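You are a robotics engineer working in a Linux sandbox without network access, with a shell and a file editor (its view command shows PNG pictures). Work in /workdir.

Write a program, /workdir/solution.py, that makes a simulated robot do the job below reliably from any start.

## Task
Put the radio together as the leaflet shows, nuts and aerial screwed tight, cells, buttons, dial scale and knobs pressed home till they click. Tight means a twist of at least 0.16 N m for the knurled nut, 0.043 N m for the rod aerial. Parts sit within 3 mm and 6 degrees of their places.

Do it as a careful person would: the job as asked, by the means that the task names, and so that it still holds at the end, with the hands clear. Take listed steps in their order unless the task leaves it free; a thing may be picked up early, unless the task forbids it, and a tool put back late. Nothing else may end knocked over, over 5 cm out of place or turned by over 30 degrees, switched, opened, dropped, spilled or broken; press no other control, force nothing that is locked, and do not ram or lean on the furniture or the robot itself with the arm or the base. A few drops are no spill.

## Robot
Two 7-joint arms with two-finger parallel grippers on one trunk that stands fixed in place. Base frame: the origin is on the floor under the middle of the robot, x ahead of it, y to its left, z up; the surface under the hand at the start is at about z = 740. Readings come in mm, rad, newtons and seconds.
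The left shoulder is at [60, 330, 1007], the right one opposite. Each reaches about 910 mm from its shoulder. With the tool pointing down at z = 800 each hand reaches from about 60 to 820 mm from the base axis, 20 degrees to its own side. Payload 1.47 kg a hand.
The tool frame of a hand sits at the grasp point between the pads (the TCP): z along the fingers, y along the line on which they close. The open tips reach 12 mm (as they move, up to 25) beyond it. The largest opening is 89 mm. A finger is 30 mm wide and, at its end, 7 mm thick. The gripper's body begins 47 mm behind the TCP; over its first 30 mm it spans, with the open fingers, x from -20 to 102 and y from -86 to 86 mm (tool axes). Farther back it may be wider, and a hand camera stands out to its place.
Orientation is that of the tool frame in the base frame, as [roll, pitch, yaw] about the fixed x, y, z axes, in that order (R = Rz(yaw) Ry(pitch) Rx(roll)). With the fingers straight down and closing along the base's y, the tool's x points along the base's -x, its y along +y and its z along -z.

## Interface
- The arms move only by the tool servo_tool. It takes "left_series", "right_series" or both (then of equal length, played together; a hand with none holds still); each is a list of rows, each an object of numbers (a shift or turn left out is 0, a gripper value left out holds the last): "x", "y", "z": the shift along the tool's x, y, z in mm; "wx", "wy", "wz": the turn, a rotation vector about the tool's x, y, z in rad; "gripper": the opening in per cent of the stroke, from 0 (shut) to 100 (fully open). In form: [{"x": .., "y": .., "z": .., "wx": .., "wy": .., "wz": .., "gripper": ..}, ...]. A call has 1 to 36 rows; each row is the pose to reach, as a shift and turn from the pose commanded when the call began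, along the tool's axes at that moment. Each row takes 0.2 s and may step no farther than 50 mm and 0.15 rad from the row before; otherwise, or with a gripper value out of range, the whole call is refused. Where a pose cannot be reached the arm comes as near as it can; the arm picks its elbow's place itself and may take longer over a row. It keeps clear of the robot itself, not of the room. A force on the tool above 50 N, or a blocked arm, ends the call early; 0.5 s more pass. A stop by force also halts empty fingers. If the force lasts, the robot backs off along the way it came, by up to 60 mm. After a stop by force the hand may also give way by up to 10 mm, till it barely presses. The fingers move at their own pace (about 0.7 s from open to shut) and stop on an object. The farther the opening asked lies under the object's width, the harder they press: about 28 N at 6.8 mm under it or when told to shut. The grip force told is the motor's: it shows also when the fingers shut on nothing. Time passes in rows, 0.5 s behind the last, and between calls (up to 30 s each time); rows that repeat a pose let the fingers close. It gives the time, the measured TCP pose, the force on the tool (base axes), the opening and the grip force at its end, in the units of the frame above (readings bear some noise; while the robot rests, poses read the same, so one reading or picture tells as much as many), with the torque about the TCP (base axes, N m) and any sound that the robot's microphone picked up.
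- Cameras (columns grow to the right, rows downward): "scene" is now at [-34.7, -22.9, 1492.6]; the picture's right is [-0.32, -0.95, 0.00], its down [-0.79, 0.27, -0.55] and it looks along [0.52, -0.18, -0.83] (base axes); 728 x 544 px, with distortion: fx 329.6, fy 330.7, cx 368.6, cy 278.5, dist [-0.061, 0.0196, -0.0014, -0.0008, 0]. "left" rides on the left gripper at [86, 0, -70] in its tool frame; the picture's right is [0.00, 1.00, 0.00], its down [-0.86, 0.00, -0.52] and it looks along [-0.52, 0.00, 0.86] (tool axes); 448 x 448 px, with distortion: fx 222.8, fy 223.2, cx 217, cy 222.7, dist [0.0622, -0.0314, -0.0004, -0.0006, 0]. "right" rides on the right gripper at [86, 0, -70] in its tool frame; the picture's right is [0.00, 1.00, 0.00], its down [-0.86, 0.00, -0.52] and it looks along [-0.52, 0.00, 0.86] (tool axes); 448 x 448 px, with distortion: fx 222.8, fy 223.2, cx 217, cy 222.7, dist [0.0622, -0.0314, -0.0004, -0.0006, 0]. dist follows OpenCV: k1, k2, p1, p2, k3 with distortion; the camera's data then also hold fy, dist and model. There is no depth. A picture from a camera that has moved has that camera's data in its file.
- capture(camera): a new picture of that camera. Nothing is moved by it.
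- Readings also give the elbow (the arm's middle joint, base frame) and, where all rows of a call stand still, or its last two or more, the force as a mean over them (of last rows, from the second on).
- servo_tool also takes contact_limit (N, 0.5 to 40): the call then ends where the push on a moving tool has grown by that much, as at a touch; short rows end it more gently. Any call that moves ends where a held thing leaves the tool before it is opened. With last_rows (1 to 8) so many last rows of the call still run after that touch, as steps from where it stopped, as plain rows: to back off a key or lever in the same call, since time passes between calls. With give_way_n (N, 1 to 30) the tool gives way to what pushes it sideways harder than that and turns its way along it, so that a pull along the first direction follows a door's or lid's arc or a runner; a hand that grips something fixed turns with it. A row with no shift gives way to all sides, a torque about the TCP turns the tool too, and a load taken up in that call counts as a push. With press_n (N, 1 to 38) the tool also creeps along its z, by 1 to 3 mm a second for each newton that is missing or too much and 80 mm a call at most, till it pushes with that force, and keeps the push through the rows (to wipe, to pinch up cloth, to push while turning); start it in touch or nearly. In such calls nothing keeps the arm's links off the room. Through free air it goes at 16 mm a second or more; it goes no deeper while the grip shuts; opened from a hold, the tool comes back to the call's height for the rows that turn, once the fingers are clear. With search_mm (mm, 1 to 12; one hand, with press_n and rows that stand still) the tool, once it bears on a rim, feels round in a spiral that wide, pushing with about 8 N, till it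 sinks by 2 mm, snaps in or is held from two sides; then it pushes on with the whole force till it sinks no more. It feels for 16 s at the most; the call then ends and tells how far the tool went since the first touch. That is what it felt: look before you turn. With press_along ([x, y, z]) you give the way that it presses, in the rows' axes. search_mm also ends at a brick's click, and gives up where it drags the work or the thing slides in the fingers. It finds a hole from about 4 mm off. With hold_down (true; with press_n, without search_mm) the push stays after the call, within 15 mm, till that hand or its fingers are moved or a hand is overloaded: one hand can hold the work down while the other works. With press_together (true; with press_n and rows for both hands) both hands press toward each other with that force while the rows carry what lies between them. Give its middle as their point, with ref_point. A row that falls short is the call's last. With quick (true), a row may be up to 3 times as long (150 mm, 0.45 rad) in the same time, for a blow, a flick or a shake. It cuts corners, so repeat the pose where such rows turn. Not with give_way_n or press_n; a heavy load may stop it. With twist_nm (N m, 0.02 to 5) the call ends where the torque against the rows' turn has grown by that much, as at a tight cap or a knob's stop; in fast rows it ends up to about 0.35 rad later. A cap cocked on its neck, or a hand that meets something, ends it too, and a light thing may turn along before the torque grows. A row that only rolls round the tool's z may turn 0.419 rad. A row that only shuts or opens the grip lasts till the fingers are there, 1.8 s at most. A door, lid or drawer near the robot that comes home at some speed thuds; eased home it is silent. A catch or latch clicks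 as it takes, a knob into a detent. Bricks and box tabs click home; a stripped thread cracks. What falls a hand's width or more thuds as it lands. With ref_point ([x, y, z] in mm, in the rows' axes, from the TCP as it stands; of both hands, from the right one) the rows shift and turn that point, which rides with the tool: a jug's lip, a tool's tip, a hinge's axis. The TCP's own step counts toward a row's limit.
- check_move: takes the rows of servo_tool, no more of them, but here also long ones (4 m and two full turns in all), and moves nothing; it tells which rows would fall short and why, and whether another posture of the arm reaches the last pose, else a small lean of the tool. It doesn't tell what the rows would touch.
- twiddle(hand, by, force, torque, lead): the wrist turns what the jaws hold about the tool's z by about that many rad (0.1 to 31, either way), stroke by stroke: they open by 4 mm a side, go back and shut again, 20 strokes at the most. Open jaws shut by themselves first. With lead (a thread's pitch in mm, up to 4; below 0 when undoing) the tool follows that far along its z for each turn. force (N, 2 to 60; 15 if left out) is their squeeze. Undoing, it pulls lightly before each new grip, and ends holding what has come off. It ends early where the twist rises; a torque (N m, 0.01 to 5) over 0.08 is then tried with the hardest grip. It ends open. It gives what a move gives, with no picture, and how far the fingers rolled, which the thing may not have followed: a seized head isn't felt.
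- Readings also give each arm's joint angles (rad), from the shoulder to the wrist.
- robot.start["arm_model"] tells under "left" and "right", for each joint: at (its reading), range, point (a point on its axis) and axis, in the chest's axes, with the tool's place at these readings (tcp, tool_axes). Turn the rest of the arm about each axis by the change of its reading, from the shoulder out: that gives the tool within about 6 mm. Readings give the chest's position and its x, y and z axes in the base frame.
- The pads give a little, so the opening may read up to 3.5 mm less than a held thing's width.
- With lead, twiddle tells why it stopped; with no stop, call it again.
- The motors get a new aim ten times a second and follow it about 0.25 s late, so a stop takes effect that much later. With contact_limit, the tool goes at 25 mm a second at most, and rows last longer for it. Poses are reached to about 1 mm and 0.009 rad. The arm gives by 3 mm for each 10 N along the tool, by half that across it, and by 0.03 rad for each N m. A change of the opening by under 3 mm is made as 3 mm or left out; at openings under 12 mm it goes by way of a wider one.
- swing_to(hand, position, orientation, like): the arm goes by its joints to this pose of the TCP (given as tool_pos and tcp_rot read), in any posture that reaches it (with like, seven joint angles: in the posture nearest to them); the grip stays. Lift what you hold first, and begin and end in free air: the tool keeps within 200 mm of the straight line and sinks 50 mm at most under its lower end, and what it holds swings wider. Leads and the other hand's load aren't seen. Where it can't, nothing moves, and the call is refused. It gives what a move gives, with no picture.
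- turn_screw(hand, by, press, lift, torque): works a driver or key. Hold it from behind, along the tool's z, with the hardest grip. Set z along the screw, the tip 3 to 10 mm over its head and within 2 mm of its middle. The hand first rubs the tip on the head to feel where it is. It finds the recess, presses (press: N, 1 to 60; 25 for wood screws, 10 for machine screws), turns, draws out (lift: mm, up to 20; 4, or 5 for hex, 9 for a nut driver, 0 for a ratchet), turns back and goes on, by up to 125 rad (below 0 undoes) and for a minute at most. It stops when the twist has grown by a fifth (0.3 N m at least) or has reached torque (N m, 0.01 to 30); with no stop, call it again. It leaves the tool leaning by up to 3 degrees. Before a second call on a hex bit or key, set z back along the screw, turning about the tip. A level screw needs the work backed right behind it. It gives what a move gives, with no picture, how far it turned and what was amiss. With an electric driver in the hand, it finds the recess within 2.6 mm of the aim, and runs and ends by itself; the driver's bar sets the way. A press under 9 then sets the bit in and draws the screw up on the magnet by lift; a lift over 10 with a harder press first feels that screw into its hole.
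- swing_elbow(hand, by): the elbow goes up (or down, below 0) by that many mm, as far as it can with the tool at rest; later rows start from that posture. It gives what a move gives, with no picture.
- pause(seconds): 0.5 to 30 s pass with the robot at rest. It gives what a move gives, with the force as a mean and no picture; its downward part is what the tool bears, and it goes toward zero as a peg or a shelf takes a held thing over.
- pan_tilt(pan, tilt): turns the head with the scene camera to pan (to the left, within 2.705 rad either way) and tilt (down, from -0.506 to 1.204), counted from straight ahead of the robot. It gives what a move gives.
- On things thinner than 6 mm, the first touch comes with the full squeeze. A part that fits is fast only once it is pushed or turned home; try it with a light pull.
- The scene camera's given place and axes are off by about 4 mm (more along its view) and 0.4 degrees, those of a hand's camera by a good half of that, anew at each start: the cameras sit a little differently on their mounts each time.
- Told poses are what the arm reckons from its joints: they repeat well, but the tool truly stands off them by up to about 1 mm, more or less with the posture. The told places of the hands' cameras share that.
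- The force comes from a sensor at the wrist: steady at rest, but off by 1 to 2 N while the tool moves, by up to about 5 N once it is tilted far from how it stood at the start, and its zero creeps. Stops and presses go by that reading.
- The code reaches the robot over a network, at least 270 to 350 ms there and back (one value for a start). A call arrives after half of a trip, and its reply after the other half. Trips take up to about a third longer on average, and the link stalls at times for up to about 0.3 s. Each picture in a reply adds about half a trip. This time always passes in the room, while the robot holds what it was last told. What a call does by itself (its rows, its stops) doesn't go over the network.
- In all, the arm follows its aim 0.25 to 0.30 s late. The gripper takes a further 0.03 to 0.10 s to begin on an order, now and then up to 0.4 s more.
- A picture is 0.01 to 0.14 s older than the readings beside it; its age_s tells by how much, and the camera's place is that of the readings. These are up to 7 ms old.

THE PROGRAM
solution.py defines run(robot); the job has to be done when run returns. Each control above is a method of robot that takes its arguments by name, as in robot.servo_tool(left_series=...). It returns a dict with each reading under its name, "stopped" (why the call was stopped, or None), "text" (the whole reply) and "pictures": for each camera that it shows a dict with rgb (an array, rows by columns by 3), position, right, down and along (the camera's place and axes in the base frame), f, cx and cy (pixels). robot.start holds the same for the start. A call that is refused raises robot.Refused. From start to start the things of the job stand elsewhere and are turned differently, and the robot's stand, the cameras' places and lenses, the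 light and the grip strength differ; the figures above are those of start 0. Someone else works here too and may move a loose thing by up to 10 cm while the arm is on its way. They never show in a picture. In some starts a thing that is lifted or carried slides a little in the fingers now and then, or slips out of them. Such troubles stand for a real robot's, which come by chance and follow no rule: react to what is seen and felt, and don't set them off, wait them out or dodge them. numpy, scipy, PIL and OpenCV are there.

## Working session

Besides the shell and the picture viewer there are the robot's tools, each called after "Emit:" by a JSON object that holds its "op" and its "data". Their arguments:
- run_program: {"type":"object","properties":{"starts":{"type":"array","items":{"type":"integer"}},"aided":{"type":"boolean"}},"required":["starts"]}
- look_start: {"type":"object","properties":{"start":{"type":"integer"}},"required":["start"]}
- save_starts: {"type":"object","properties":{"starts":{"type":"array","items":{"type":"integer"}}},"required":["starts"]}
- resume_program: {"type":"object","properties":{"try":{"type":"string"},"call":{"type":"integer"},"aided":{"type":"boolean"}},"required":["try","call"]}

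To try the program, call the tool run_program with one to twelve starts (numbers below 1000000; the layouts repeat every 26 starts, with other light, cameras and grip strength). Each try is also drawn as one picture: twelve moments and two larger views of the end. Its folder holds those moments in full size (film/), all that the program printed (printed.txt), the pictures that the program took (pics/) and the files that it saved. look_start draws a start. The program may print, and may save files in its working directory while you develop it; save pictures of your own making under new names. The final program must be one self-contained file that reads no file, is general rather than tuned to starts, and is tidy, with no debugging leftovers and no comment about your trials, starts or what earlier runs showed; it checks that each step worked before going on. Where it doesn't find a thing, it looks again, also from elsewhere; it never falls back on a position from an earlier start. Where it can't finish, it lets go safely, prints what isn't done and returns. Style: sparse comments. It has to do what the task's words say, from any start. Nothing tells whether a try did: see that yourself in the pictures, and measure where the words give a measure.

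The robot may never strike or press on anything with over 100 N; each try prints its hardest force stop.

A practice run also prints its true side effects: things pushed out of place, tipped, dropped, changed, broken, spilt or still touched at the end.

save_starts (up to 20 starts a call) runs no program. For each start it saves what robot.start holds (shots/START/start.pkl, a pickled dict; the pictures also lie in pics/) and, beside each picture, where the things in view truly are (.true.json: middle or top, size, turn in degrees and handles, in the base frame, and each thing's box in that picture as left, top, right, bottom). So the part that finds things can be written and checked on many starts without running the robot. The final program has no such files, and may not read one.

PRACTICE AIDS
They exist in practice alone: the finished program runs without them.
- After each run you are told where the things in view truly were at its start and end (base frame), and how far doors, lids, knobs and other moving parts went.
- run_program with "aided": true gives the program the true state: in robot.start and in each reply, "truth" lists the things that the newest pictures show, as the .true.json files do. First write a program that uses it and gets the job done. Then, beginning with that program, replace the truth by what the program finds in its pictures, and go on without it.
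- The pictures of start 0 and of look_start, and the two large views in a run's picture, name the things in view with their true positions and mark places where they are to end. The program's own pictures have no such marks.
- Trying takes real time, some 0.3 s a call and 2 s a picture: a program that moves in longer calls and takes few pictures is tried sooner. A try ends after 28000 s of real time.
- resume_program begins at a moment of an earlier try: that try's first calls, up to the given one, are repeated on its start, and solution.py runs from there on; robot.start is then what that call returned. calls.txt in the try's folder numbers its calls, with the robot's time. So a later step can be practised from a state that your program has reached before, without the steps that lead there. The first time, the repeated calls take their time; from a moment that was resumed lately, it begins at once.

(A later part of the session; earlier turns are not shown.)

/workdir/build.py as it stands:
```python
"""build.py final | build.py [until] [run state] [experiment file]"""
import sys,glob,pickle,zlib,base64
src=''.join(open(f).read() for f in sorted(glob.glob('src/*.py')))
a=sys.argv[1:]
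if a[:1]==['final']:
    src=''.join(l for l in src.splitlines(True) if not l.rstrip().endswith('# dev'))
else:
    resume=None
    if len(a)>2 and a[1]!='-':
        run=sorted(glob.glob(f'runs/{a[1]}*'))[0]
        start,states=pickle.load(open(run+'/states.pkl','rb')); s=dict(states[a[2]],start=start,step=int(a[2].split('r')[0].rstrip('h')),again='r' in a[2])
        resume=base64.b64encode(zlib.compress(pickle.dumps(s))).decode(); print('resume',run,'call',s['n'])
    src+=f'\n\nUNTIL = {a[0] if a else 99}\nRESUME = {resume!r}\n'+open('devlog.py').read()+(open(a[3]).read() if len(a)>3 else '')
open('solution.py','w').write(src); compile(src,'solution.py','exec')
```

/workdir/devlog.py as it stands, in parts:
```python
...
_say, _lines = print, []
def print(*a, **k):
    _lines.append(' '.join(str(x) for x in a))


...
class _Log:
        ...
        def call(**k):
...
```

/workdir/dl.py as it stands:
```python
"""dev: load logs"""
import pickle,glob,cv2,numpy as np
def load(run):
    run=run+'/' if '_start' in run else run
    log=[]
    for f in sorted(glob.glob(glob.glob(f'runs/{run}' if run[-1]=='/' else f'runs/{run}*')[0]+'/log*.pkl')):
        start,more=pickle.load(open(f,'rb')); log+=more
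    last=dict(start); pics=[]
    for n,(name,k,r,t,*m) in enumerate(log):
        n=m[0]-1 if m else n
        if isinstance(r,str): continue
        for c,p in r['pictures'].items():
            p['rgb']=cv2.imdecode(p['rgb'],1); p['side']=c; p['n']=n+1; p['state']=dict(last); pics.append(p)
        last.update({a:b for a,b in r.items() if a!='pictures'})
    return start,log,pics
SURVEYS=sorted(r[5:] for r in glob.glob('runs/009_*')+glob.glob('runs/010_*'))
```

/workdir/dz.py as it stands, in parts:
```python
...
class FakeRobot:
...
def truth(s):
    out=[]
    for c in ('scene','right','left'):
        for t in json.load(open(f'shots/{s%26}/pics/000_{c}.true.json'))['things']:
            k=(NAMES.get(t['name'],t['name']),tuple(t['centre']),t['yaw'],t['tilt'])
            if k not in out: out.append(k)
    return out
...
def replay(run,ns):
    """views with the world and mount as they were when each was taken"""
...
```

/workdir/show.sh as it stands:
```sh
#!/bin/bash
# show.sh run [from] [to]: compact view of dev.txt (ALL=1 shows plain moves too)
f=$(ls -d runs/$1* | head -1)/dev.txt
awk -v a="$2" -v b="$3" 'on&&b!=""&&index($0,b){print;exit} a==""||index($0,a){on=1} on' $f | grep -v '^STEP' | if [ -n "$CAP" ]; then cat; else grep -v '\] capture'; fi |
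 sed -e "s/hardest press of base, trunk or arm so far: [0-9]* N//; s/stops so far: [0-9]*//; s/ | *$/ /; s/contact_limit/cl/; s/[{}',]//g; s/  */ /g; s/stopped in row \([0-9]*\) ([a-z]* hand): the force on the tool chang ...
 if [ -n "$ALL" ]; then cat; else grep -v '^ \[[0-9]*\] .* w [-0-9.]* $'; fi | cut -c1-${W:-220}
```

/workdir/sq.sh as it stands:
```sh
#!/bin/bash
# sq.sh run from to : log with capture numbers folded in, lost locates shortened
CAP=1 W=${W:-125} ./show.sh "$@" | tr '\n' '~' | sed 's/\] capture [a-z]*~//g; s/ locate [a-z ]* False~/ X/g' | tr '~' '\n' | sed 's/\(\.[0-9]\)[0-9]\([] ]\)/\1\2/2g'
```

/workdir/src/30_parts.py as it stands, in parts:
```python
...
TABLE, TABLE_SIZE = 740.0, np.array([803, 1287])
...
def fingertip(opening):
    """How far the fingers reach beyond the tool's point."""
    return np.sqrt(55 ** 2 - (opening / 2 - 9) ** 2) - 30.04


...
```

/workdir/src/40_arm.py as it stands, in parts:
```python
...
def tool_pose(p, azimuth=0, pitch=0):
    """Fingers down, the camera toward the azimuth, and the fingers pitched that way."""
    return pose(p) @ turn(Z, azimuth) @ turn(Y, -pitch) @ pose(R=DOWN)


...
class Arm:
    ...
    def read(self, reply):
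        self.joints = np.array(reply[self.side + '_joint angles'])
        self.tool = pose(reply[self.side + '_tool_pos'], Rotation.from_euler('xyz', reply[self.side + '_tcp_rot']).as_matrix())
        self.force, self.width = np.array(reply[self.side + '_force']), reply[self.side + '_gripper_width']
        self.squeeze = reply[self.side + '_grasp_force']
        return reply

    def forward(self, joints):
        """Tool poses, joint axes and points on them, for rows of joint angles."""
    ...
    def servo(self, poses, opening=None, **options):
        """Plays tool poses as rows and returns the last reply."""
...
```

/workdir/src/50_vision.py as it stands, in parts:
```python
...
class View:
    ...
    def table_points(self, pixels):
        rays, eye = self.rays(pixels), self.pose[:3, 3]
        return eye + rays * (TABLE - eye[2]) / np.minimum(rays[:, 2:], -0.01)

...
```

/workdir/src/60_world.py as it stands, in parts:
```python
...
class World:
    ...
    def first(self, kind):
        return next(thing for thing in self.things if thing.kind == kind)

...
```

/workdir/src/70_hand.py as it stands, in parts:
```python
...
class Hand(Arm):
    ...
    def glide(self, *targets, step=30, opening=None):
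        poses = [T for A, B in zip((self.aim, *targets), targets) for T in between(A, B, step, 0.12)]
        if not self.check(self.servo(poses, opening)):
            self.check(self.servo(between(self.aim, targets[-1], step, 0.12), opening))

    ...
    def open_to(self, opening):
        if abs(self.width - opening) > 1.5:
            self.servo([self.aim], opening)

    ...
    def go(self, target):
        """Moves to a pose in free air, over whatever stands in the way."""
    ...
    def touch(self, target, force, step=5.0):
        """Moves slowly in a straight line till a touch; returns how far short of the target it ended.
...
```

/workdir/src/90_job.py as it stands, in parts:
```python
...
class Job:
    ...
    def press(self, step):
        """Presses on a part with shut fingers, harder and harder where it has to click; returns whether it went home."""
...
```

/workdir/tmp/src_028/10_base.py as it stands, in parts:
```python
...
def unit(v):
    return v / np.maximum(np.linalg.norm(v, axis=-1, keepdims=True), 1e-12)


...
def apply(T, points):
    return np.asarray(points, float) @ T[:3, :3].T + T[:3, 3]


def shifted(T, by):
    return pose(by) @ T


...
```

```bash
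cd /workdir && W=170 ./sq.sh 029_start51 "=== 16" "=== 17"; echo; W=150 ./sq.sh 029_start40 "[738]" "=== 17" | sed 's/, the hardest at 50 N//; s/ the hardest at 50 N//' | grep -v '^ \[[0-9]*\] [0-9.]* s[a-z]* [lr] .* w [0-9.]* *$' ; echo; ./sq.sh 029_start43 "=== 10" "nowhere"; cat ov.py
```

```text
=== 16 dial scale at call 575
 [580 [582 locate dial scale True 0.78 [534.4 -41.5 758.9] moved [0.9 -0.4 0.1] tilt 0.0 
 [590 load kept 0.56 [-0.2 -0.1 -0.2 0.4 0.1 -0.3]
 radio searched 0.51
 radio 0.51 [0.8 -0.2 0.0 2.5]
 [593 load kept 0.58 free 0.6 [1.9 -1.1 -1.8 -0.9 47.1 -1.8]
 radio 0.6 [0.05 0.2 0.2 -2.4]
 at entry 0 0 [0.06 -0.5 -0. -2.6 3.8 1.9]
 [595] 1343.4 servo r 3 cl: 5 [574.4 -289.2 870.2] F [-1.1 -0.6 2.3] w 68.0 TOUCH 3
 down 2.4 [0.12 -0.9 2.4 -4.6 -1.3 1.6] [-1.1 -0.6 2.3]
 [598 load kept 0.64 [0. -0.0 -0. -0.3 0.0 0.2]
 radio 0.59 [-1.2 -1.2 0.0 -1.9]
 at entry 1.2 0 [0.55 -0.9 -1.0 -0.3 -0.1 3.4]
 [601] 1350.5 servo r 3 cl: 5 [573.8 -290.3 870.4] F [-0.6 -0.6 1.3] w 68.0 TOUCH 3
 [602] 1352.2 servo r 3 cl: 5 [573.5 -290.3 870.5] F [-0.2 -0.9 0.8] w 68.0 TOUCH 3
 down 2.6 [0.41 -1.3 2.5 0.6 -3.2 -7.6] [-0.2 -0.9 0.8]
 [605 load kept 0.63 [-0.0 -0.0 -0.0 0.0 0.0 -0.1]
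 radio 0.59 [-0.3 -0.9 -0.1 -6.8]
 at entry -1.2 0 [1.28 1.2 -0.4 3.4 6.1 -0.1]
 [608] 1359.2 servo r 3 cl: 5 [572.1 -291.4 870.0] F [-0.5 -0.2 0.6] w 68.0 TOUCH 3
 [609] 1360.8 servo r 2 cl: 5 [572.1 -291.7 870.1] F [0.1 -0.1 1.4] w 68.0 TOUCH 2
 down 2.3 [0.33 -0.2 2.3 0.3 -3.0 -1.6] [0.1 -0.1 1.4]
 [612 load kept 0.64 [0.0 0.0 0.0 -0.0 0.0 -0.2]
 radio 0.61 [-1.7 -0.8 0.0 -1.8]
 at entry 0 1 [-0.66 0.8 0.0 8.4 -0.2 5.6]
 [615] 1367.9 servo r 3 cl: 5 [570.2 -294.2 869.8] F [-0.1 -0.3 0.6] w 68.0 TOUCH 3
 [616] 1369.4 servo r 2 cl: 5 [570.4 -294.3 869.9] F [0.0 -0.3 0.9] w 68.0 TOUCH 2
 down 2.0 [-1.37 -0.1 2.0 1.4 1.9 5.7] [0. -0.3 0.9]
 [619 load kept 0.64 [-0.0 0. -0.0 -0.4 0.0 0.1]
 radio 0.63 [0.0 0.1 0.1 -0.3]
 at entry 0 -1 [0.67 0.8 -0.4 9.3 -1.9 -3.1]
 [622] 1376.4 servo r 3 cl: 5 [570.9 -291.8 870.2] F [-1.4 -0.5 2.2] w 68.0 TOUCH 3
 down 2.2 [0.92 -0.7 2.2 4.3 -0.9 -3.1] [-1.4 -0.5 2.2]
 [625 load kept 0.63 [0.0 -0.0 0.0 0.0 0.0 -0.4]
 radio 0.58 [-1.6 -0.6 -0.3 -2.1]
 at entry 2.4 0 [-0. -1.92 -0.8 -0.5 4.7 -1.3]
 [628] 1383.3 servo r 3 cl: 5 [571.3 -293.3 869.7] F [-0.5 -0.5 0.6] w 68.0 TOUCH 3
 [629] 1385.1 servo r 2 cl: 5 [571.7 -293.0 869.7] F [-0.1 -0.4 0.4] w 68.0 TOUCH 2
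 down 2.1 [0.28 -3.1 2.0 -0.5 1.5 -2.5] [-0.1 -0.4 0.4]
 [632 load kept 0.62 [-0.0 -0. -0.0 -0.1 0.1 -0.2]
 radio 0.57 [-0.5 -4.0 0.1 -22.1]
 at entry -2.4 0 [-0.33 2.2 -0.3 0.5 -0.9 7.7]
 [635] 1392.5 servo r 3 cl: 5 [566.7 -298.3 869.6] F [-0.6 -0.4 0.8] w 68.0 TOUCH 3
 down 1.6 [0.24 1.7 1.7 -4.5 -0.9 -0.2] [-0.8 -1.1 4.3]
 [641] 1402.5 servo r 6 cl: 4 [569.6 -296.8 878.0] F [-0.4 -0.6 0.8] w 0.0 TOUCH 6
 [642] 1403.8 servo r 1 cl: 4 [569.8 -296.8 878.0] F [-0.5 -0.4 0.6] w 0.0 TOUCH 1
 pressing from 1.618122701162747
 pressed 18 1.2181227011627698 [-5.3 -2.3 17.5]
 [644] 1406.9 servo r 3 press_n: 28 [575.2 -296.4 876.1] F [-2.1 0.1 2.5] w 0.0 heard: snap | the hardest at 109 N | stopped in row 3 (right hand): the force on the tool 
 pressed 28 -0.28187729883723023 [-2.1 0.1 2.5]
 [645] 1408.4 servo r 1 [569.2 -296.4 901.1] F [-0.1 -0.1 0.0] w 0.0 the hardest at 109 N
=== 17 volume knob at call 645

 [738 [739] 1561.1 servo l 8 [460.9 -59.7 989.4] F [-0.4 0.7 -0.2] w 28.8
 [740 [741] 1567.1 swing l [462.7 251.7 1064.6] F [-0.2 0.7 -0.4] w 28.8
 [745 X [746] 1575.6 servo r 2 [761.0 -437.7 929.2] F [-0.5 -0.8 -0.8] w 35.9
 [748 X [749] 1581.0 swing r [511.3 -61.7 917.6] F [-0.2 -0.7 0.3] w 35.9
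 [750 X [751] 1584.1 swing r [458.4 -91.8 873.7] F [-0.5 -0.3 -0.1] w 35.9
 [752 X [753] 1588.6 swing r [536.7 -343.7 1020.7] F [-0.3 -0.5 0.1] w 35.9
 [754 locate dial scale True 0.44 [497.0 -333.2 840.0] moved [-33.3 9.5 -8.1] tilt 0.0 BARE
 [757 [758] 1595.5 servo r 3 [491.9 -332.6 904.6] F [-0.5 -0.5 0.1] w 86.3
 [759 locate dial scale True 0.46 [503. -337.9 851.8] moved [5.9 -4.7 11.7] tilt 0.0 BARE
 pull -0.4
 [766 load kept 0.58 free 0.6 [-0.2 -0.1 0.5 0.6 54.5 3.6]
 radio 0.7 [0.02 0.6 0.2 3.3]
 [769 load kept 0.82 [0.0 0.0 0.0 0.2 -0.0 -0.1]
 radio 0.64 [0.0 -0.1 -0.1 0.4]
 at entry 0 0 [-0.11 0.2 -0.2 -3. -0.8 3.]
 down -0.3 [-0.62 0.1 -0.2 2. -0.8 2.9] [0.1 -0.8 2.]
 [776] 1620.6 servo r 6 cl: 4 [502.7 -337.5 878.2] F [-0.2 -0.5 0.7] w 0.0 | TOUCH 6
 [777] 1621.9 servo r 1 cl: 4 [503.0 -337.8 878.3] F [-0.2 -0.5 0.6] w 0.0 | TOUCH 1
 pressing from 2.01457866448402
 pressed 18 1.414578664484111 [-7.2 -0.9 18.5]
 [779] 1624.8 servo r 3 press_n: 28 [505.4 -338.1 876.5] F [-7.7 -0.3 25.4] w 0.0 heard: snap |
 pressed 28 0.21457866448406548 [-7.7 -0.3 25.4]
=== 17 volume knob at call 780

=== 10 handle at call 331
 [336 [338 locate handle True 0.7 [640.2 -388.33 758.3] moved [1.4 3.1 0.] tilt 0.0 
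 [346 load kept 0.39 free 0.4 [1.7 -0.3 -1.8 -0.6 25.5 12.2]
 radio 0.73 [-0.0 -0.2 0.3 -0.2]
 [349 load kept 0.36 [-0.0 0.0 -0.0 0.2 0.1 1.5]
 radio 0.71 [-0.1 -0.2 -0.1 0.0]
 at entry 0 0 [0.29 0.2 0.2 4.0 -1.8 -0.5]
 [351] 628.1 servo r 10 cl: 5 [359.5 -366.7 901.9] F [-0.4 0.4 -0.3] w 15.9 TOUCH 6
 [352] 630.5 servo r 8 cl: 5 [358.9 -367.8 892.7] F [-0.4 -0.1 0.7] w 15.9 TOUCH 8
 [353] 632.1 servo r 3 cl: 5 [358.8 -367.5 891.8] F [-0.4 0.1 0.1] w 15.9 TOUCH 3
 down 2.4 [-0.02 -0.3 2.4 -4.2 0.0 0.6] [-0.4 0.1 0.1]
 [356 load kept 0.32 free 0.4 [0.4 -0.2 -0.6 13.2 13.4 2.0]
 radio 0.74 [-2.5 -0.0 -0.1 5.5]
 at entry 1.2 0 [1.1 0.11 0.1 2.2 -1.6 1.8]
 [358] 639.6 servo r 10 cl: 5 [357.7 -367.1 891.6] F [-0.5 -0.5 0.4] w 15.9 TOUCH 10
 [359] 641.1 servo r 3 cl: 5 [358.3 -367.4 891.9] F [0.3 -0.4 1.1] w 15.9 TOUCH 3
 down 3.3 [2.03 -0.0 3.2 0.2 -0.6 1.9] [0.3 -0.4 1.1]
 [362 load kept 0.31 free 0.3 [0.6 -0.2 -0.6 7.8 16.5 1.7]
 radio 0.73 [-1.3 -0.2 0.2 6.4]
 at entry -1.2 0 [-1.26 0.2 1.4 -5.0 -1.0 1.4]
 [364] 646.8 servo r 10 cl: 5 [352.8 -366.8 905.7] F [-0.3 0.2 1.5] w 15.9 TOUCH 3
 [365] 648.2 servo r 10 cl: 5 [353.3 -367.3 905.6] F [-0.6 -0.1 0.6] w 15.9 TOUCH 3
 down 17.2 [-1.49 -0.2 17.2 -0.1 4.0 1.1] [-0.6 -0.1 0.6]
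 jammed
 pressing from -2.838784471630788
 pressed 8 -10.738784471630765 [-0.4 0. 0.4]
 [375 radio 0.65 [0.0 -0.0 -0.0 -0.2]
 inspect 0.09 1.0 [0.4 -0.1 0. 4.7 -4.8 -0.7]
 [377 radio 0.69 [0.0 -0.2 0.0 -0.4]
 inspect 0.15 1.0 [0.2 -0.7 0.0 26.7 -8.9 1.6]
 [379 radio 0.67 [-0.1 0.1 0.0 2.3]
 inspect 0.11 0.9 [0.3 0.1 0.0 -16.8 0.4 -12.9]
handle: the handle is not home
 [381 X [383 locate handle True 0.36 [351.9 -391.6 855.8] moved [-4.1 -24.2 7.4] tilt 84.2 
 [388handle: the left hand cannot reach [302. -357. 928.]
 [392 X [394 X [396 locate handle True 0.39 [352.9 -393.8 854.9] moved [1.0 -2.2 6.5] tilt 73.5 
 [400 [402 X locate handle True 0.37 [358.4 -398.9 853.5] moved [5.4 -5.0 -1.3] tilt 70.6 
 [404 [406 locate handle True 0.46 [351.2 -396.6 854.9] moved [-7.1 2.3 1.4] tilt 68.0 
 [410 [412 locate handle True 0.52 [316.1 -473.2 783.0] moved [-35.1 -76.6 -71.9] tilt 27.9 
 [417 [419 X X [421 X [423 X [425 X [427 [429 [431 [433 [435 [437 [439 [441 [444 [446 [448 [450 [455 X [457 X [459 X [461 locate handle True 0.36 [320.8 -419.1 753.4] moved [-35.0 -51.8 -94.9] tilt 106.4 
 fetch handle 
 [463 [465 X fetch handle ANYHOW
handle: no hand can get at the handle
 [467 X [469 X [473 X [476 [478 [480 [482 [484 [486 [488 [490 [492 [494 [497 [499 [502 X [504 X [506 X [508 X [510 X [512 X [514 X [516 X [518 Xhandle: the handle is nowhere to be seen
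"""ov.py run n[:kinds] ... : overlays of the believed poses (as of the next capture if +) on logged pictures"""
from dz import *
run=sys.argv[1]; ims=[]; size=int(sys.argv[2])
for a in sys.argv[3:]:
    n,*k=a.split(':'); w,arms,vs=replay(run,(int(n),)); v=vs[0]; kinds=k[0].split(',') if k else []
    ths=[t for t in w.besides() if any(t.kind.startswith(x) for x in kinds) and v.shows(t.middle,t.shape.radius)]
    ims.append(label(overlay(v,ths,size if ths else size/448,others=[t for t in w.besides() if t not in ths],whole=not ths,pad=14),n))
sheet(ims)
```

```bash
cd /workdir && python3 ov.py 029_start43 440 346:handle 349:handle 356:handle 362:handle 375 377 379 381 383:handle 396:handle 406:handle 412 && cp tmp/a.png tmp/b.png && python3 ov.py 029_start51 590 590:dial 593:dial 598:dial 612:dial,panel 632:dial,panel 662 && ALL=1 W=140 ./show.sh 029_start43 "[363]" "[375]"
```

```text
 [363] 645.3 servo r 2 [353.6 -366.8 907.8] F [0.3 -0.7 2.6] w 15.9 
 at entry -1.2 0 [-1.26 0.26 1.49 -5.03 -1.03 1.45]
 [364] 646.8 servo r 10 cl: 5 [352.8 -366.8 905.7] F [-0.3 0.2 1.5] w 15.9 TOUCH 3
 [365] 648.2 servo r 10 cl: 5 [353.3 -367.3 905.6] F [-0.6 -0.1 0.6] w 15.9 TOUCH 3
 down 17.2 [-1.49 -0.28 17.29 -0.13 4.05 1.15] [-0.6 -0.1 0.6]
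 [366] 649.2 servo r 1 [352.1 -366.3 908.5] F [-0.3 -0.3 0.1] w 15.9 
 jammed
 [367] 650.4 servo r 1 [352.7 -366.7 905.5] F [-0.5 -0.1 0.9] w 15.9 
 [368] 651.8 servo r 2 g21 [352.7 -366.7 905.5] F [0.0 0.0 0.7] w 20.8 
 [369] 653.3 servo r 3 [352.7 -366.8 935.0] F [-0.3 0.0 0.3] w 20.8 
 [370] 654.5 servo r 1 g0 [352.8 -366.7 935.3] F [-0.5 0.3 0.2] w 0.0 
 [371] 655.6 servo r 1 [355.3 -367.1 924.2] F [-0.5 -0.3 0.0] w 0.0 
 [372] 657.7 servo r 6 cl: 4 [355.6 -367.2 896.4] F [0.0 0.3 0.9] w 0.0 
 pressing from -2.838784471630788
 [373] 659.1 servo r 3 press_n: 8 [355.0 -366.7 888.5] F [-0.4 0.0 0.4] w 0.0 
 pressed 8 -10.738784471630765 [-0.4 0. 0.4]
 [374] 660.6 servo r 2 [356.1 -367.4 924.0] F [-0.7 -0.2 0.3] w 0.0 
```

View /workdir/tmp/b.png

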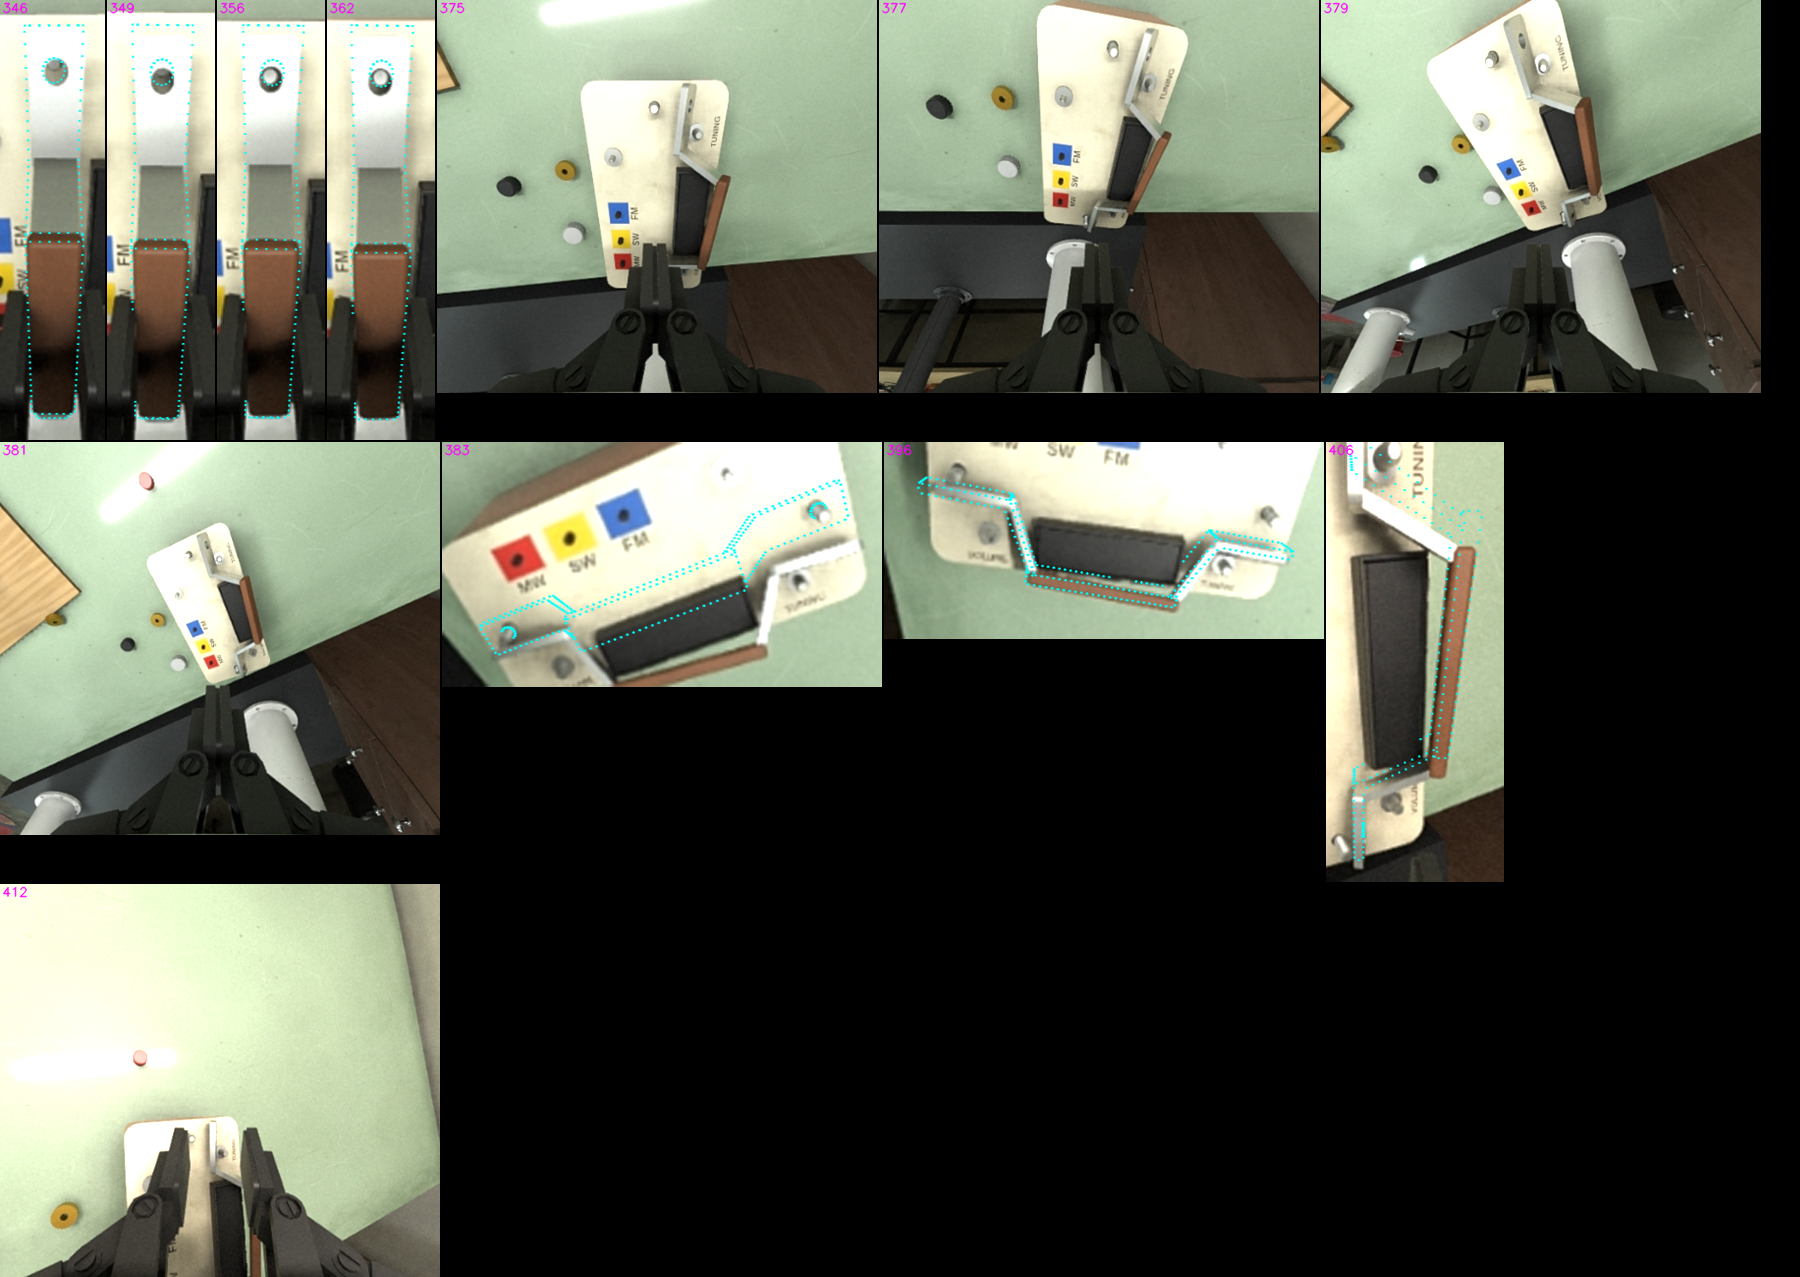

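View /workdir/tmp/a.png

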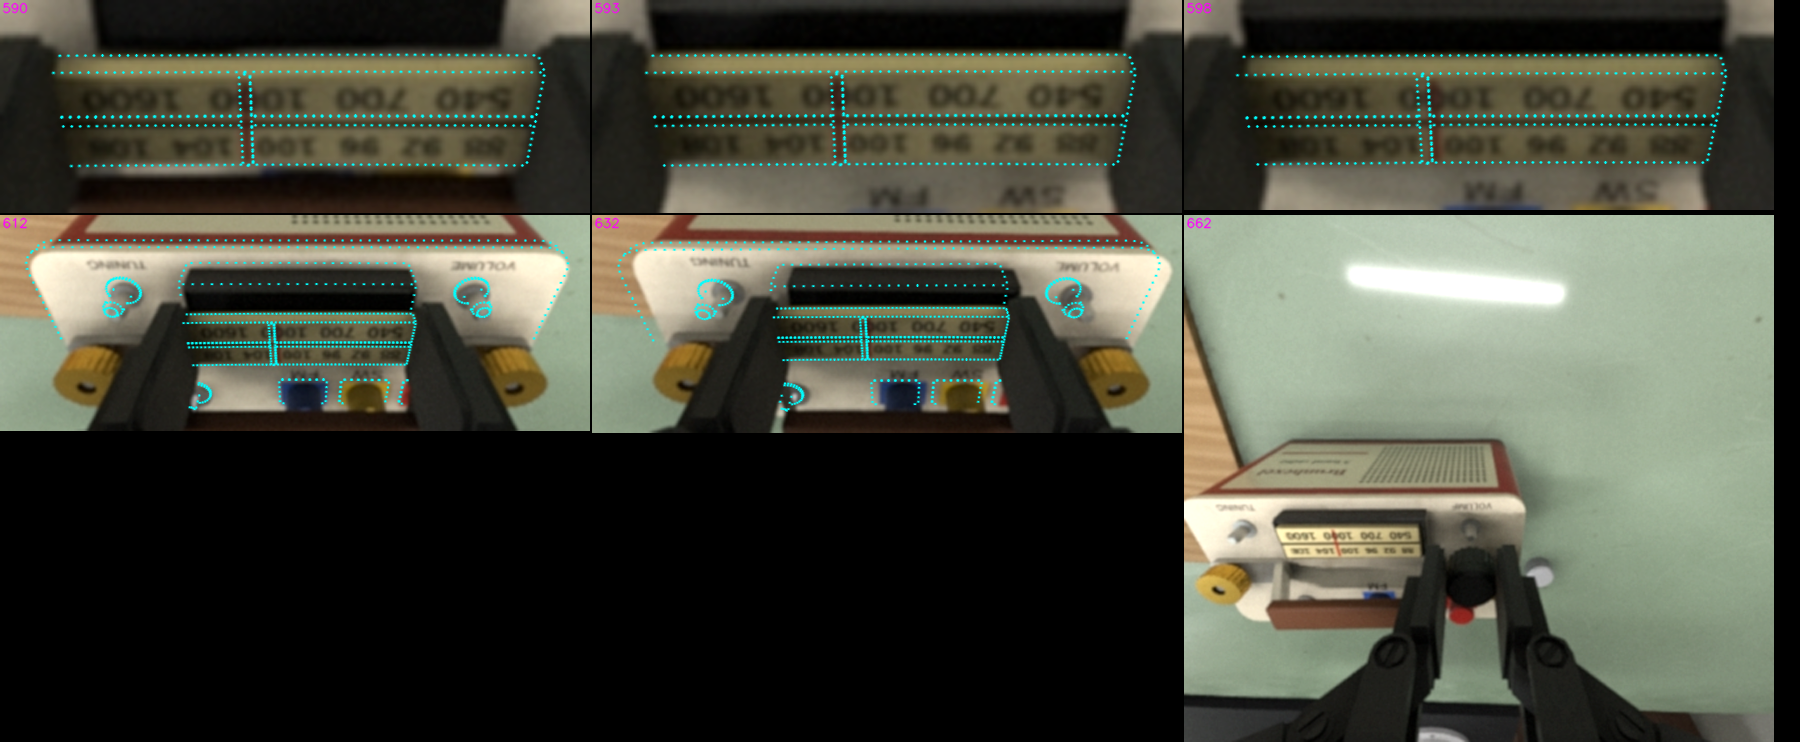

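```bash
cd /workdir && python3 - <<'E'
import glob,re
for f in sorted(glob.glob('runs/02[6-9]*/dev.txt')):
    L=open(f).read().split('\n'); kind=''
    for i,l in enumerate(L):
        if l.startswith('==='): kind=' '.join(l.split()[2:-3])
        if l.startswith('  load') and ('SLID' in l or 'free' in l):
            nxt=next((m for m in L[i:] if m.startswith('  down') or ': the' in m[:20]),'')
            v=[round(float(x),1) for x in l[l.index('[')+1:-1].split()]
            if kind in('speaker','cabinet','panel') and 'SLID' not in l and abs(v[0])<1.5 and abs(v[2])<1.5: continue
            print(f[5:-8].replace('_start','.'),kind[:8],l[11:l.index('[')],v[0],v[2],round(v[4]),'|',nxt[:12].strip())
E
```

```text
Traceback (most recent call last):
  File "<stdin>", line 8, in <module>
ValueError: could not convert string to float: '-0.06]'
```

```bash
cd /workdir && cat > q.py <<'E'
from dz import *
from scipy.optimize import nnls
rows=[]
for d in sorted(glob.glob('runs/02[689]*')):
    run=d[5:]
    try: start,log,pics=dl.load(run)
    except Exception: continue
    a=Arm(FakeRobot(start),'right'); prev=None
    for name,k,r,_,n in log:
        if not isinstance(r,dict) or 'right_tool_pos' not in r: continue
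        if name=='servo_tool' and k.get('press_n',0)>=18 and not r['stopped']:
            a.read(r); tool,axes,points=a.forward(a.joints[None]); tip=apply(tool[0],Z*24)
            J=np.cross(axes[0],tip-points[0]); Jt=np.cross(axes[0],tool[0,:3,3]-points[0])
            rows.append((J,Jt,a.force,a.tool[:3,3]-prev,unit((tip-a.shoulder)*(1,1,0)),np.linalg.norm((tip-a.shoulder)[:2]),tip[2]))
        prev=np.array(r['right_tool_pos'])
A=np.concatenate([(Jt*(J@F)[:,None]).T[:2] for J,Jt,F,*_ in rows]); b=np.concatenate([r[3][:2] for r in rows])
c,res=nnls(A,b); print(len(rows),c*1e6,np.std(A@c-b),np.std(b))
for J,Jt,F,d,o,r,z in sorted(rows,key=lambda r:r[5])[::16]:
    C=J.T@np.diag(c)@J; t=np.cross(Z,o); print(round(r),round(z),'F',np.array([F@o,F@t,F[2]]),'d',np.array([d@o,d@t]),'C z',10*np.array([o,t,Z])@C@Z,'Coo',round(10*o@C@o,1))
pickle.dump(rows,open('tmp/press.pkl','wb'))
E
python3 q.py; python3 ov.py 029_start40 590 673 705:leaf 710:leaf 705 710 693
```

```text
256 [0.   0.03 0.25 0.6  0.   3.03 0.  ] 0.4824917485738083 0.7306144365080564
244 854 F [-8.31  1.56 18.1 ] d [0.44 0.31] C z [ 1.61 -0.    1.15] Coo 3.2
316 855 F [-9.95  0.96 27.1 ] d [0.69 0.1 ] C z [1.67 0.   1.1 ] Coo 3.4
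352 776 F [-7.68 -1.11 28.2 ] d [ 2.02 -0.16] C z [1.67 0.   0.83] Coo 3.9
379 856 F [-5.92 -0.41 18.7 ] d [1.2  0.11] C z [1.68 0.   1.09] Coo 3.4
397 855 F [-9.83 -0.4  27.6 ] d [0.8 0.3] C z [1.69 0.   1.1 ] Coo 3.4
415 851 F [-6.82  0.15 17.6 ] d [0.95 0.37] C z [ 1.67 -0.    1.09] Coo 3.5
429 777 F [-1.09 -0.14  8.9 ] d [ 1.81 -0.33] C z [ 1.67 -0.    0.89] Coo 3.8
438 851 F [-7.11 -0.03 17.5 ] d [ 0.79 -0.14] C z [1.68 0.   1.11] Coo 3.4
449 777 F [-1.4  -2.19  7.8 ] d [ 1.69 -0.19] C z [ 1.68 -0.02  0.92] Coo 3.8
464 852 F [-6.86 -0.4  17.3 ] d [0.81 0.13] C z [1.68 0.   1.13] Coo 3.4
482 777 F [-1.69  0.16  8.1 ] d [1.17 0.7 ] C z [ 1.7  -0.01  0.97] Coo 3.7
496 852 F [-8.68  0.55 26.9 ] d [ 1.29 -0.35] C z [ 1.67 -0.    1.16] Coo 3.4
503 856 F [-4.62  1.13 16.5 ] d [ 1.19 -0.21] C z [ 1.68 -0.    1.19] Coo 3.3
509 856 F [-5.35  0.75 18.4 ] d [0.41 0.04] C z [1.66 0.   1.18] Coo 3.3
516 854 F [-9.2  -0.86 27.2 ] d [ 0.38 -0.17] C z [ 1.66 -0.01  1.18] Coo 3.3
557 852 F [-7.11 -2.4  26.7 ] d [ 0.39 -0.22] C z [1.51 0.15 1.14] Coo 2.9
```

View /workdir/tmp/a.png

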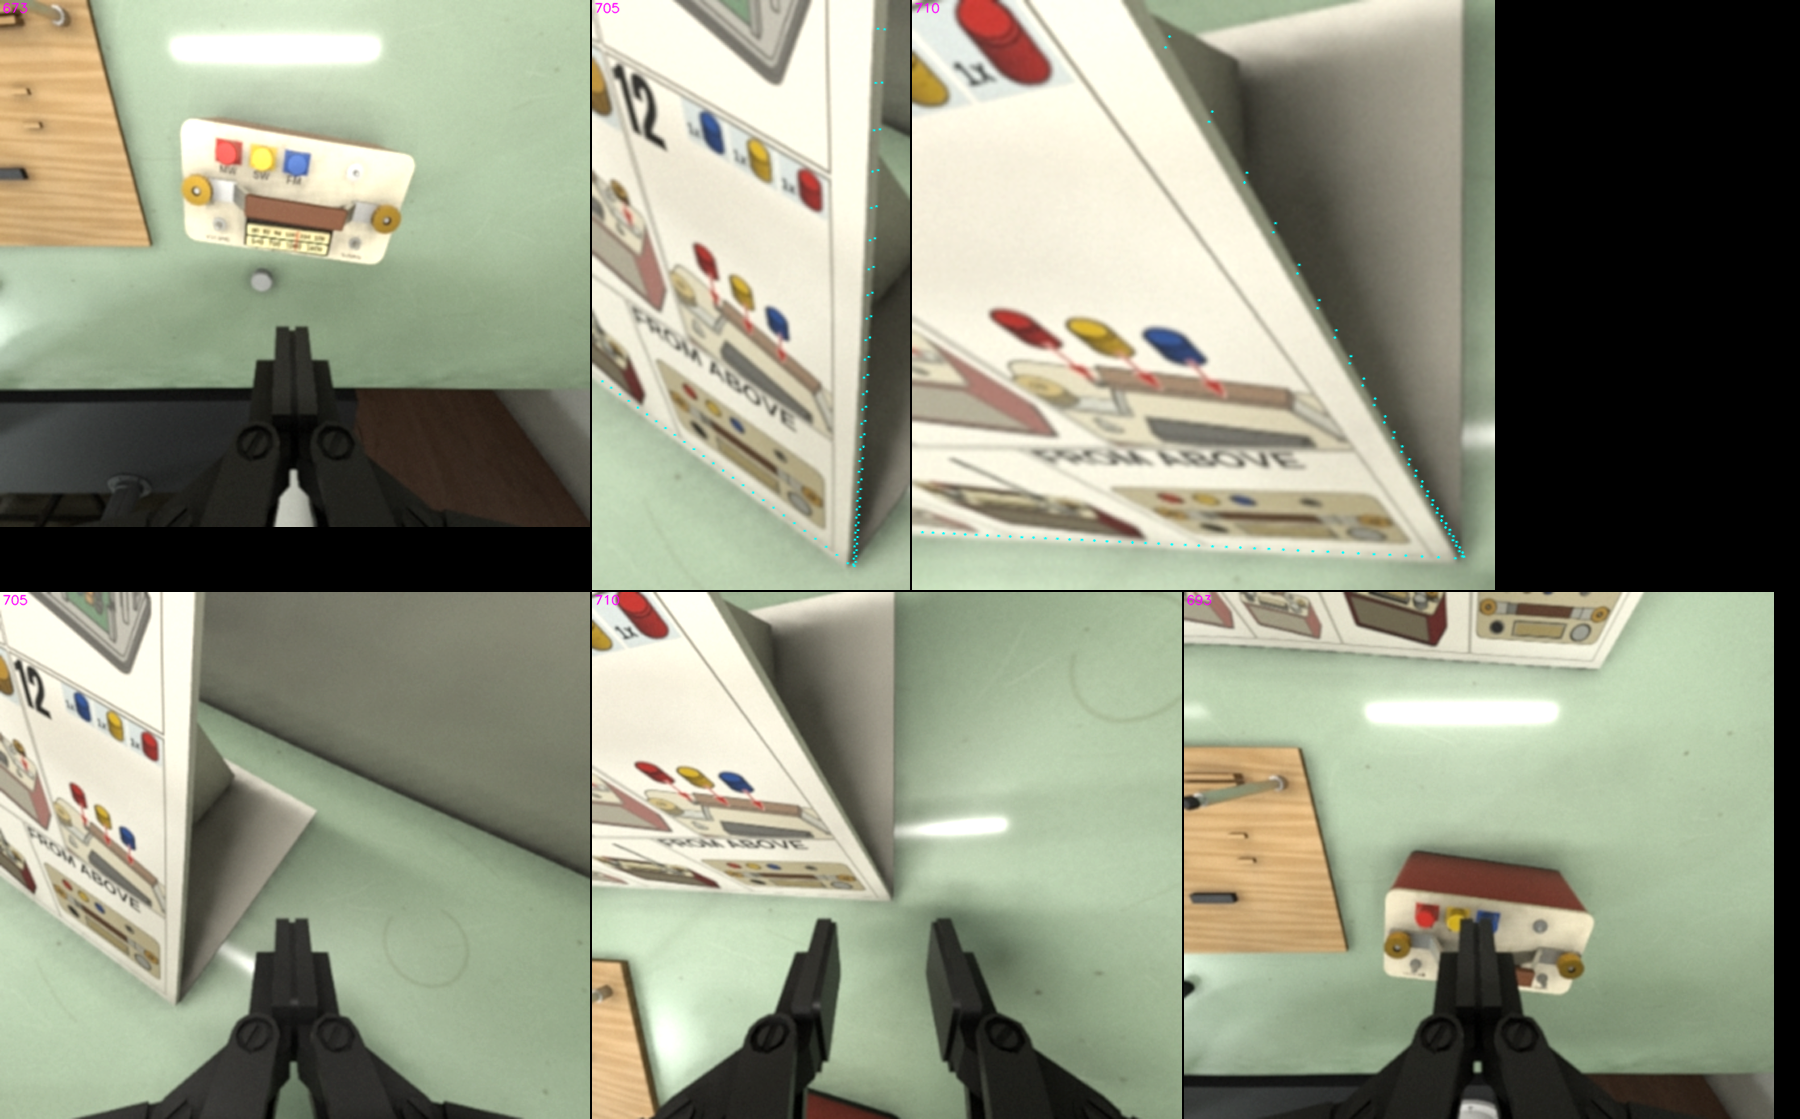

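```bash
cd /workdir && python3 - <<'E'
import glob,re
for f in sorted(glob.glob('runs/02[6-9]*/dev.txt')):
    L=open(f).read().split('\n'); kind=''
    for i,l in enumerate(L):
        if l.startswith('==='): kind=' '.join(l.split()[2:-3])
        if l.startswith('  load') and ('SLID' in l or 'free' in l):
            nxt=next((m for m in L[i:] if m.startswith('  down') or ': the' in m[:20]),'')
            v=[round(float(x),1) for x in l[l.rindex('[')+1:-1].split()]
            if 'SLID' not in l and abs(v[0])<1.5 and abs(v[2])<1.5: continue
            n=next(m for m in L[i::-1] if 'capture' in m).split()[0]
            print(f[5:-8].replace('_start','.'),n,kind[:8],l[11:l.index('[')],v[0],v[2],round(v[4]),'|',nxt[:12].strip())
E
cat > tmp/x.py <<'E'


def run(robot):
    job = Job(robot); h = job.right
    h.open_to(0)
    for p in ((300, -520), (480, -740)):
        T = tool_pose((*p, TABLE + fingertip(0)), 0)
        h.go(shifted(T, 25 * Z))
        for slant in (0, 0.3, 0.6):
            h.glide(shifted(T, 6 * Z)); h.touch(shifted(T, -3 * Z), 4)
            o = unit((T[:3, 3] - h.shoulder) * (1, 1, 0)); p0 = h.tool[:3, 3]; out = []
            for f in (18, 28, 38):
                r = h.servo([h.aim] * 3, press_n=f, press_along=(unit(-Z - slant * o) @ h.aim[:3, :3]).tolist())
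                out.append((round(float(h.force @ o), 1), float(h.force[2]), round(float((h.tool[:3, 3] - p0) @ o), 1), round(float(h.tool[2, 3] - p0[2]), 1)))
            _say(p, slant, out, h.call('pause', seconds=0.5)['right_force'])
        h.glide(shifted(T, 60 * Z))
E
python3 build.py 99 - - tmp/x.py; python3 -c "
from dz import *
print([(k[0],k[1]) for k in truth(0) if k[1][1]<-400])
w,arms,vs=replay('029_start40',(705,710)); L=w.first('leaflet')
print(apply(inv(L.pose),vs[0].table_points(np.array([[316,811-592],[178,1003-592],[232,775-592]])*448/590)))
print(apply(inv(L.pose),vs[1].table_points(np.array([[772-592,640-592],[893-592,900-592]])*448/590)))
"
```

```text
[('cabinet', (683.0, -544.0, 784.0)), ('panel', (489.0, -553.0, 750.0))]
[[208.54 193.51   0.31]
 [208.32   0.97   0.05]
 [121.87 183.1    0.18]]
[[124.85 175.26   0.17]
 [208.87  -1.27   0.05]]Traceback (most recent call last):
  File "<stdin>", line 8, in <module>
ValueError: could not convert string to float: '4.08]'
```

```bash
cd /workdir && cat > fr.py <<'E'
import glob,re,sys
for f in sorted(glob.glob(f'runs/{sys.argv[1]}*/dev.txt')):
    L=open(f).read().split('\n'); kind=''
    for i,l in enumerate(L):
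        if l.startswith('==='): kind=' '.join(l.split()[2:-3])
        if l.startswith('  load') and ('SLID' in l or 'free' in l) and 'kept' in l:
            nxt=next((m for m in L[i:] if m.startswith('  down') or ': the' in m[:20]),'')
            v=[round(float(x),1) for x in l[l.rindex('[')+1:l.rindex(']')].split()]
            if 'SLID' not in l and abs(v[0])<1.5 and abs(v[2])<1.5: continue
            n=next(m for m in L[i::-1] if 'capture' in m).split()[0]
            print(f[5:-8].replace('_start','.'),n,kind[:8],l[11:l.index('[')],v[0],v[2],round(v[4]),'|',nxt[:12].strip())
E
python3 fr.py '02[6-9]'; grep -h "  load" runs/026_start1/dev.txt | head -3
```

```text
027.1 [124] speaker  0.32 free 0.72  -0.2 -1.7 4 | down -0.4
027.2 [331] handle  0.53 free 0.57  -0.3 1.9 16 | down -1.2
027.5 [109] speaker  0.26 free 0.61  -0.6 -1.8 9 | down -0.4
027.5 [607] nut  0.25 SLID 0.38  0.0 3.0 0 | down -1.4
027.6 [74] transfor  0.33 SLID 0.60  0.0 2.6 0 | down 0.5 [
028.15 [181] speaker  0.40 free 0.68  1.7 -4.3 -56 | down 2.9 [
028.17 [630] handle  0.30 free 0.46  -0.8 1.7 38 | down -1.1
028.17 [1302] dial sca  0.69 free 0.74  2.1 -2.1 74 | down 1.3 [
028.17 [1574] aerial  0.25 SLID 0.38  0.1 10.6 0 | down 1.6 [
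028.19 [546] handle  0.52 free 0.60  -0.3 1.7 7 | down -1.2
028.21 [663] handle  0.54 free 0.59  -0.5 2.5 30 | down -0.1
028.21 [1403] aerial  0.31 SLID 0.45  -0.0 4.6 0 | down 3.2 [
028.22 [199] cell  0.14 free 0.62  0.8 -3.3 29 | down 40.8
028.22 [649] volume k  0.21 free 0.65  -2.2 -0.2 39 | down 2.9 [
028.23 [753] handle  0.45 free 0.55  0.9 1.5 16 | down -1.0
028.23 [1382] volume k  0.18 SLID 0.64  0.0 2.5 0 | down 4.7 [
029.40 [644] dial sca  0.52 free 0.62  9.3 -8.9 192 | dial scale:
029.41 [97] speaker  0.25 free 0.75  1.2 -3.0 -5 | down 1.3 [
029.43 [346] handle  0.39 free 0.44  1.7 -1.9 26 | down 2.4 [
029.46 [103] speaker  0.58 free 0.85  2.0 -0.7 21 | down 0.0 [
029.47 [505] red butt  0.25 free 0.59  -2.1 0.4 70 | down -1.5
029.47 [619] dial sca  0.71 free 0.74  -1.7 1.2 -10 | down -1.2
029.51 [130] speaker  0.27 free 0.68  0.8 -3.4 -32 | down 1.3 [
029.51 [353] panel  0.16 SLID 0.58 free 0.66  -0.1 5.0 -9 | down 0.3 [
029.51 [593] dial sca  0.58 free 0.64  2.0 -1.8 47 | down 2.4 [
```

Emit:
{"op": "run_program", "data": {"starts": [0], "aided": true}}

```text
start 0: the program ran to its end; ended at 71 s after 50 calls; force stops 0; side effects: none; picture: runs/030_start0/film.png
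truly, at the start (base frame, mm): radio chassis middle [556.0, -286.0, 796.0], turned -90.0 degrees; transformer middle [701.0, 112.0, 755.0], turned -24.0 degrees; square speaker middle [278.0, -59.0, 750.0], turned -140.0 degrees; amplifier board middle [654.0, -13.0, 783.0], turned -90.0 degrees; tuner board middle [655.0, -89.0, 778.0], turned -90.0 degrees; ferrite rod middle [534.0, 65.0, 754.0], turned -90.0 degrees; radio cabinet middle [683.0, -544.0, 784.0], turned -123.0 degrees; control panel middle [489.0, -553.0, 750.0], turned 86.0 degrees; carrying handle middle [645.0, -295.0, 758.0], turned -90.0 degrees; radio cell middle [759.0, 71.0, 753.0], turned 39.0 degrees; radio cell middle [374.0, 96.0, 753.0], turned 59.0 degrees; radio cell middle [620.0, 113.0, 761.0], turned -40.0 degrees; knurled nut middle [711.0, -270.0, 746.0], turned 161.0 degrees; knurled nut middle [405.0, -104.0, 746.0], turned 156.0 degrees; red band button middle [602.0, -67.0, 754.0], turned -171.0 degrees; yellow band button middle [708.0, -129.0, 746.0], turned -19.0 degrees
truly, at the end (base frame, mm): radio chassis middle [556.0, -286.0, 796.0], turned -90.0 degrees; transformer middle [701.0, 112.0, 755.0], turned -24.0 degrees; square speaker middle [278.0, -59.0, 750.0], turned -140.0 degrees; amplifier board middle [654.0, -13.0, 783.0], turned -90.0 degrees; tuner board middle [655.0, -89.0, 778.0], turned -90.0 degrees; ferrite rod middle [534.0, 65.0, 754.0], turned -90.0 degrees; radio cabinet middle [683.0, -544.0, 784.0], turned -123.0 degrees; control panel middle [489.0, -553.0, 750.0], turned 86.0 degrees; carrying handle middle [645.0, -295.0, 758.0], turned -90.0 degrees; radio cell middle [759.0, 71.0, 753.0], turned 39.0 degrees; radio cell middle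 [374.0, 96.0, 753.0], turned 59.0 degrees; radio cell middle [620.0, 113.0, 761.0], turned -40.0 degrees; knurled nut middle [711.0, -270.0, 746.0], turned 161.0 degrees; knurled nut middle [405.0, -104.0, 746.0], turned 156.0 degrees; red band button middle [602.0, -67.0, 754.0], turned -171.0 degrees; yellow band button middle [708.0, -129.0, 746.0], turned -19.0 degrees
(300, -520) 0 [(-7.5, 19.4, 0.1, -0.1), (-10.6, 27.5, 0.1, -0.1), (-14.5, 38.4, 0.1, -0.1)] [-11.7, 8.8, 38.3]
(300, -520) 0.3 [(-3.2, 21.2, -0.1, -0.1), (-5.2, 31.0, -0.1, -0.1), (-8.5, 43.7, -0.1, -0.1)] [-6.3, 5.4, 43.6]
(300, -520) 0.6 [(0.5, 21.6, -0.2, -0.1), (0.4, 32.3, -0.4, -0.1), (0.5, 45.9, -0.5, -0.1)] [2.1, 1.9, 45.3]
(480, -740) 0 [(-9.3, 18.3, 0.3, 0.0), (-15.1, 28.5, 0.3, -0.1), (-21.0, 38.7, 0.3, -0.1)] [-14.5, 15.2, 38.9]
(480, -740) 0.3 [(-6.6, 19.2, -0.1, 0.0), (-8.6, 31.4, -0.2, 0.0), (-10.7, 41.0, -0.3, 0.0)] [-7.5, 7.9, 41.0]
(480, -740) 0.6 [(1.4, 14.6, -0.5, 0.1), (5.8, 25.1, -1.1, 0.2), (7.8, 36.7, -1.4, 0.3)] [5.6, -4.9, 37.2]
```

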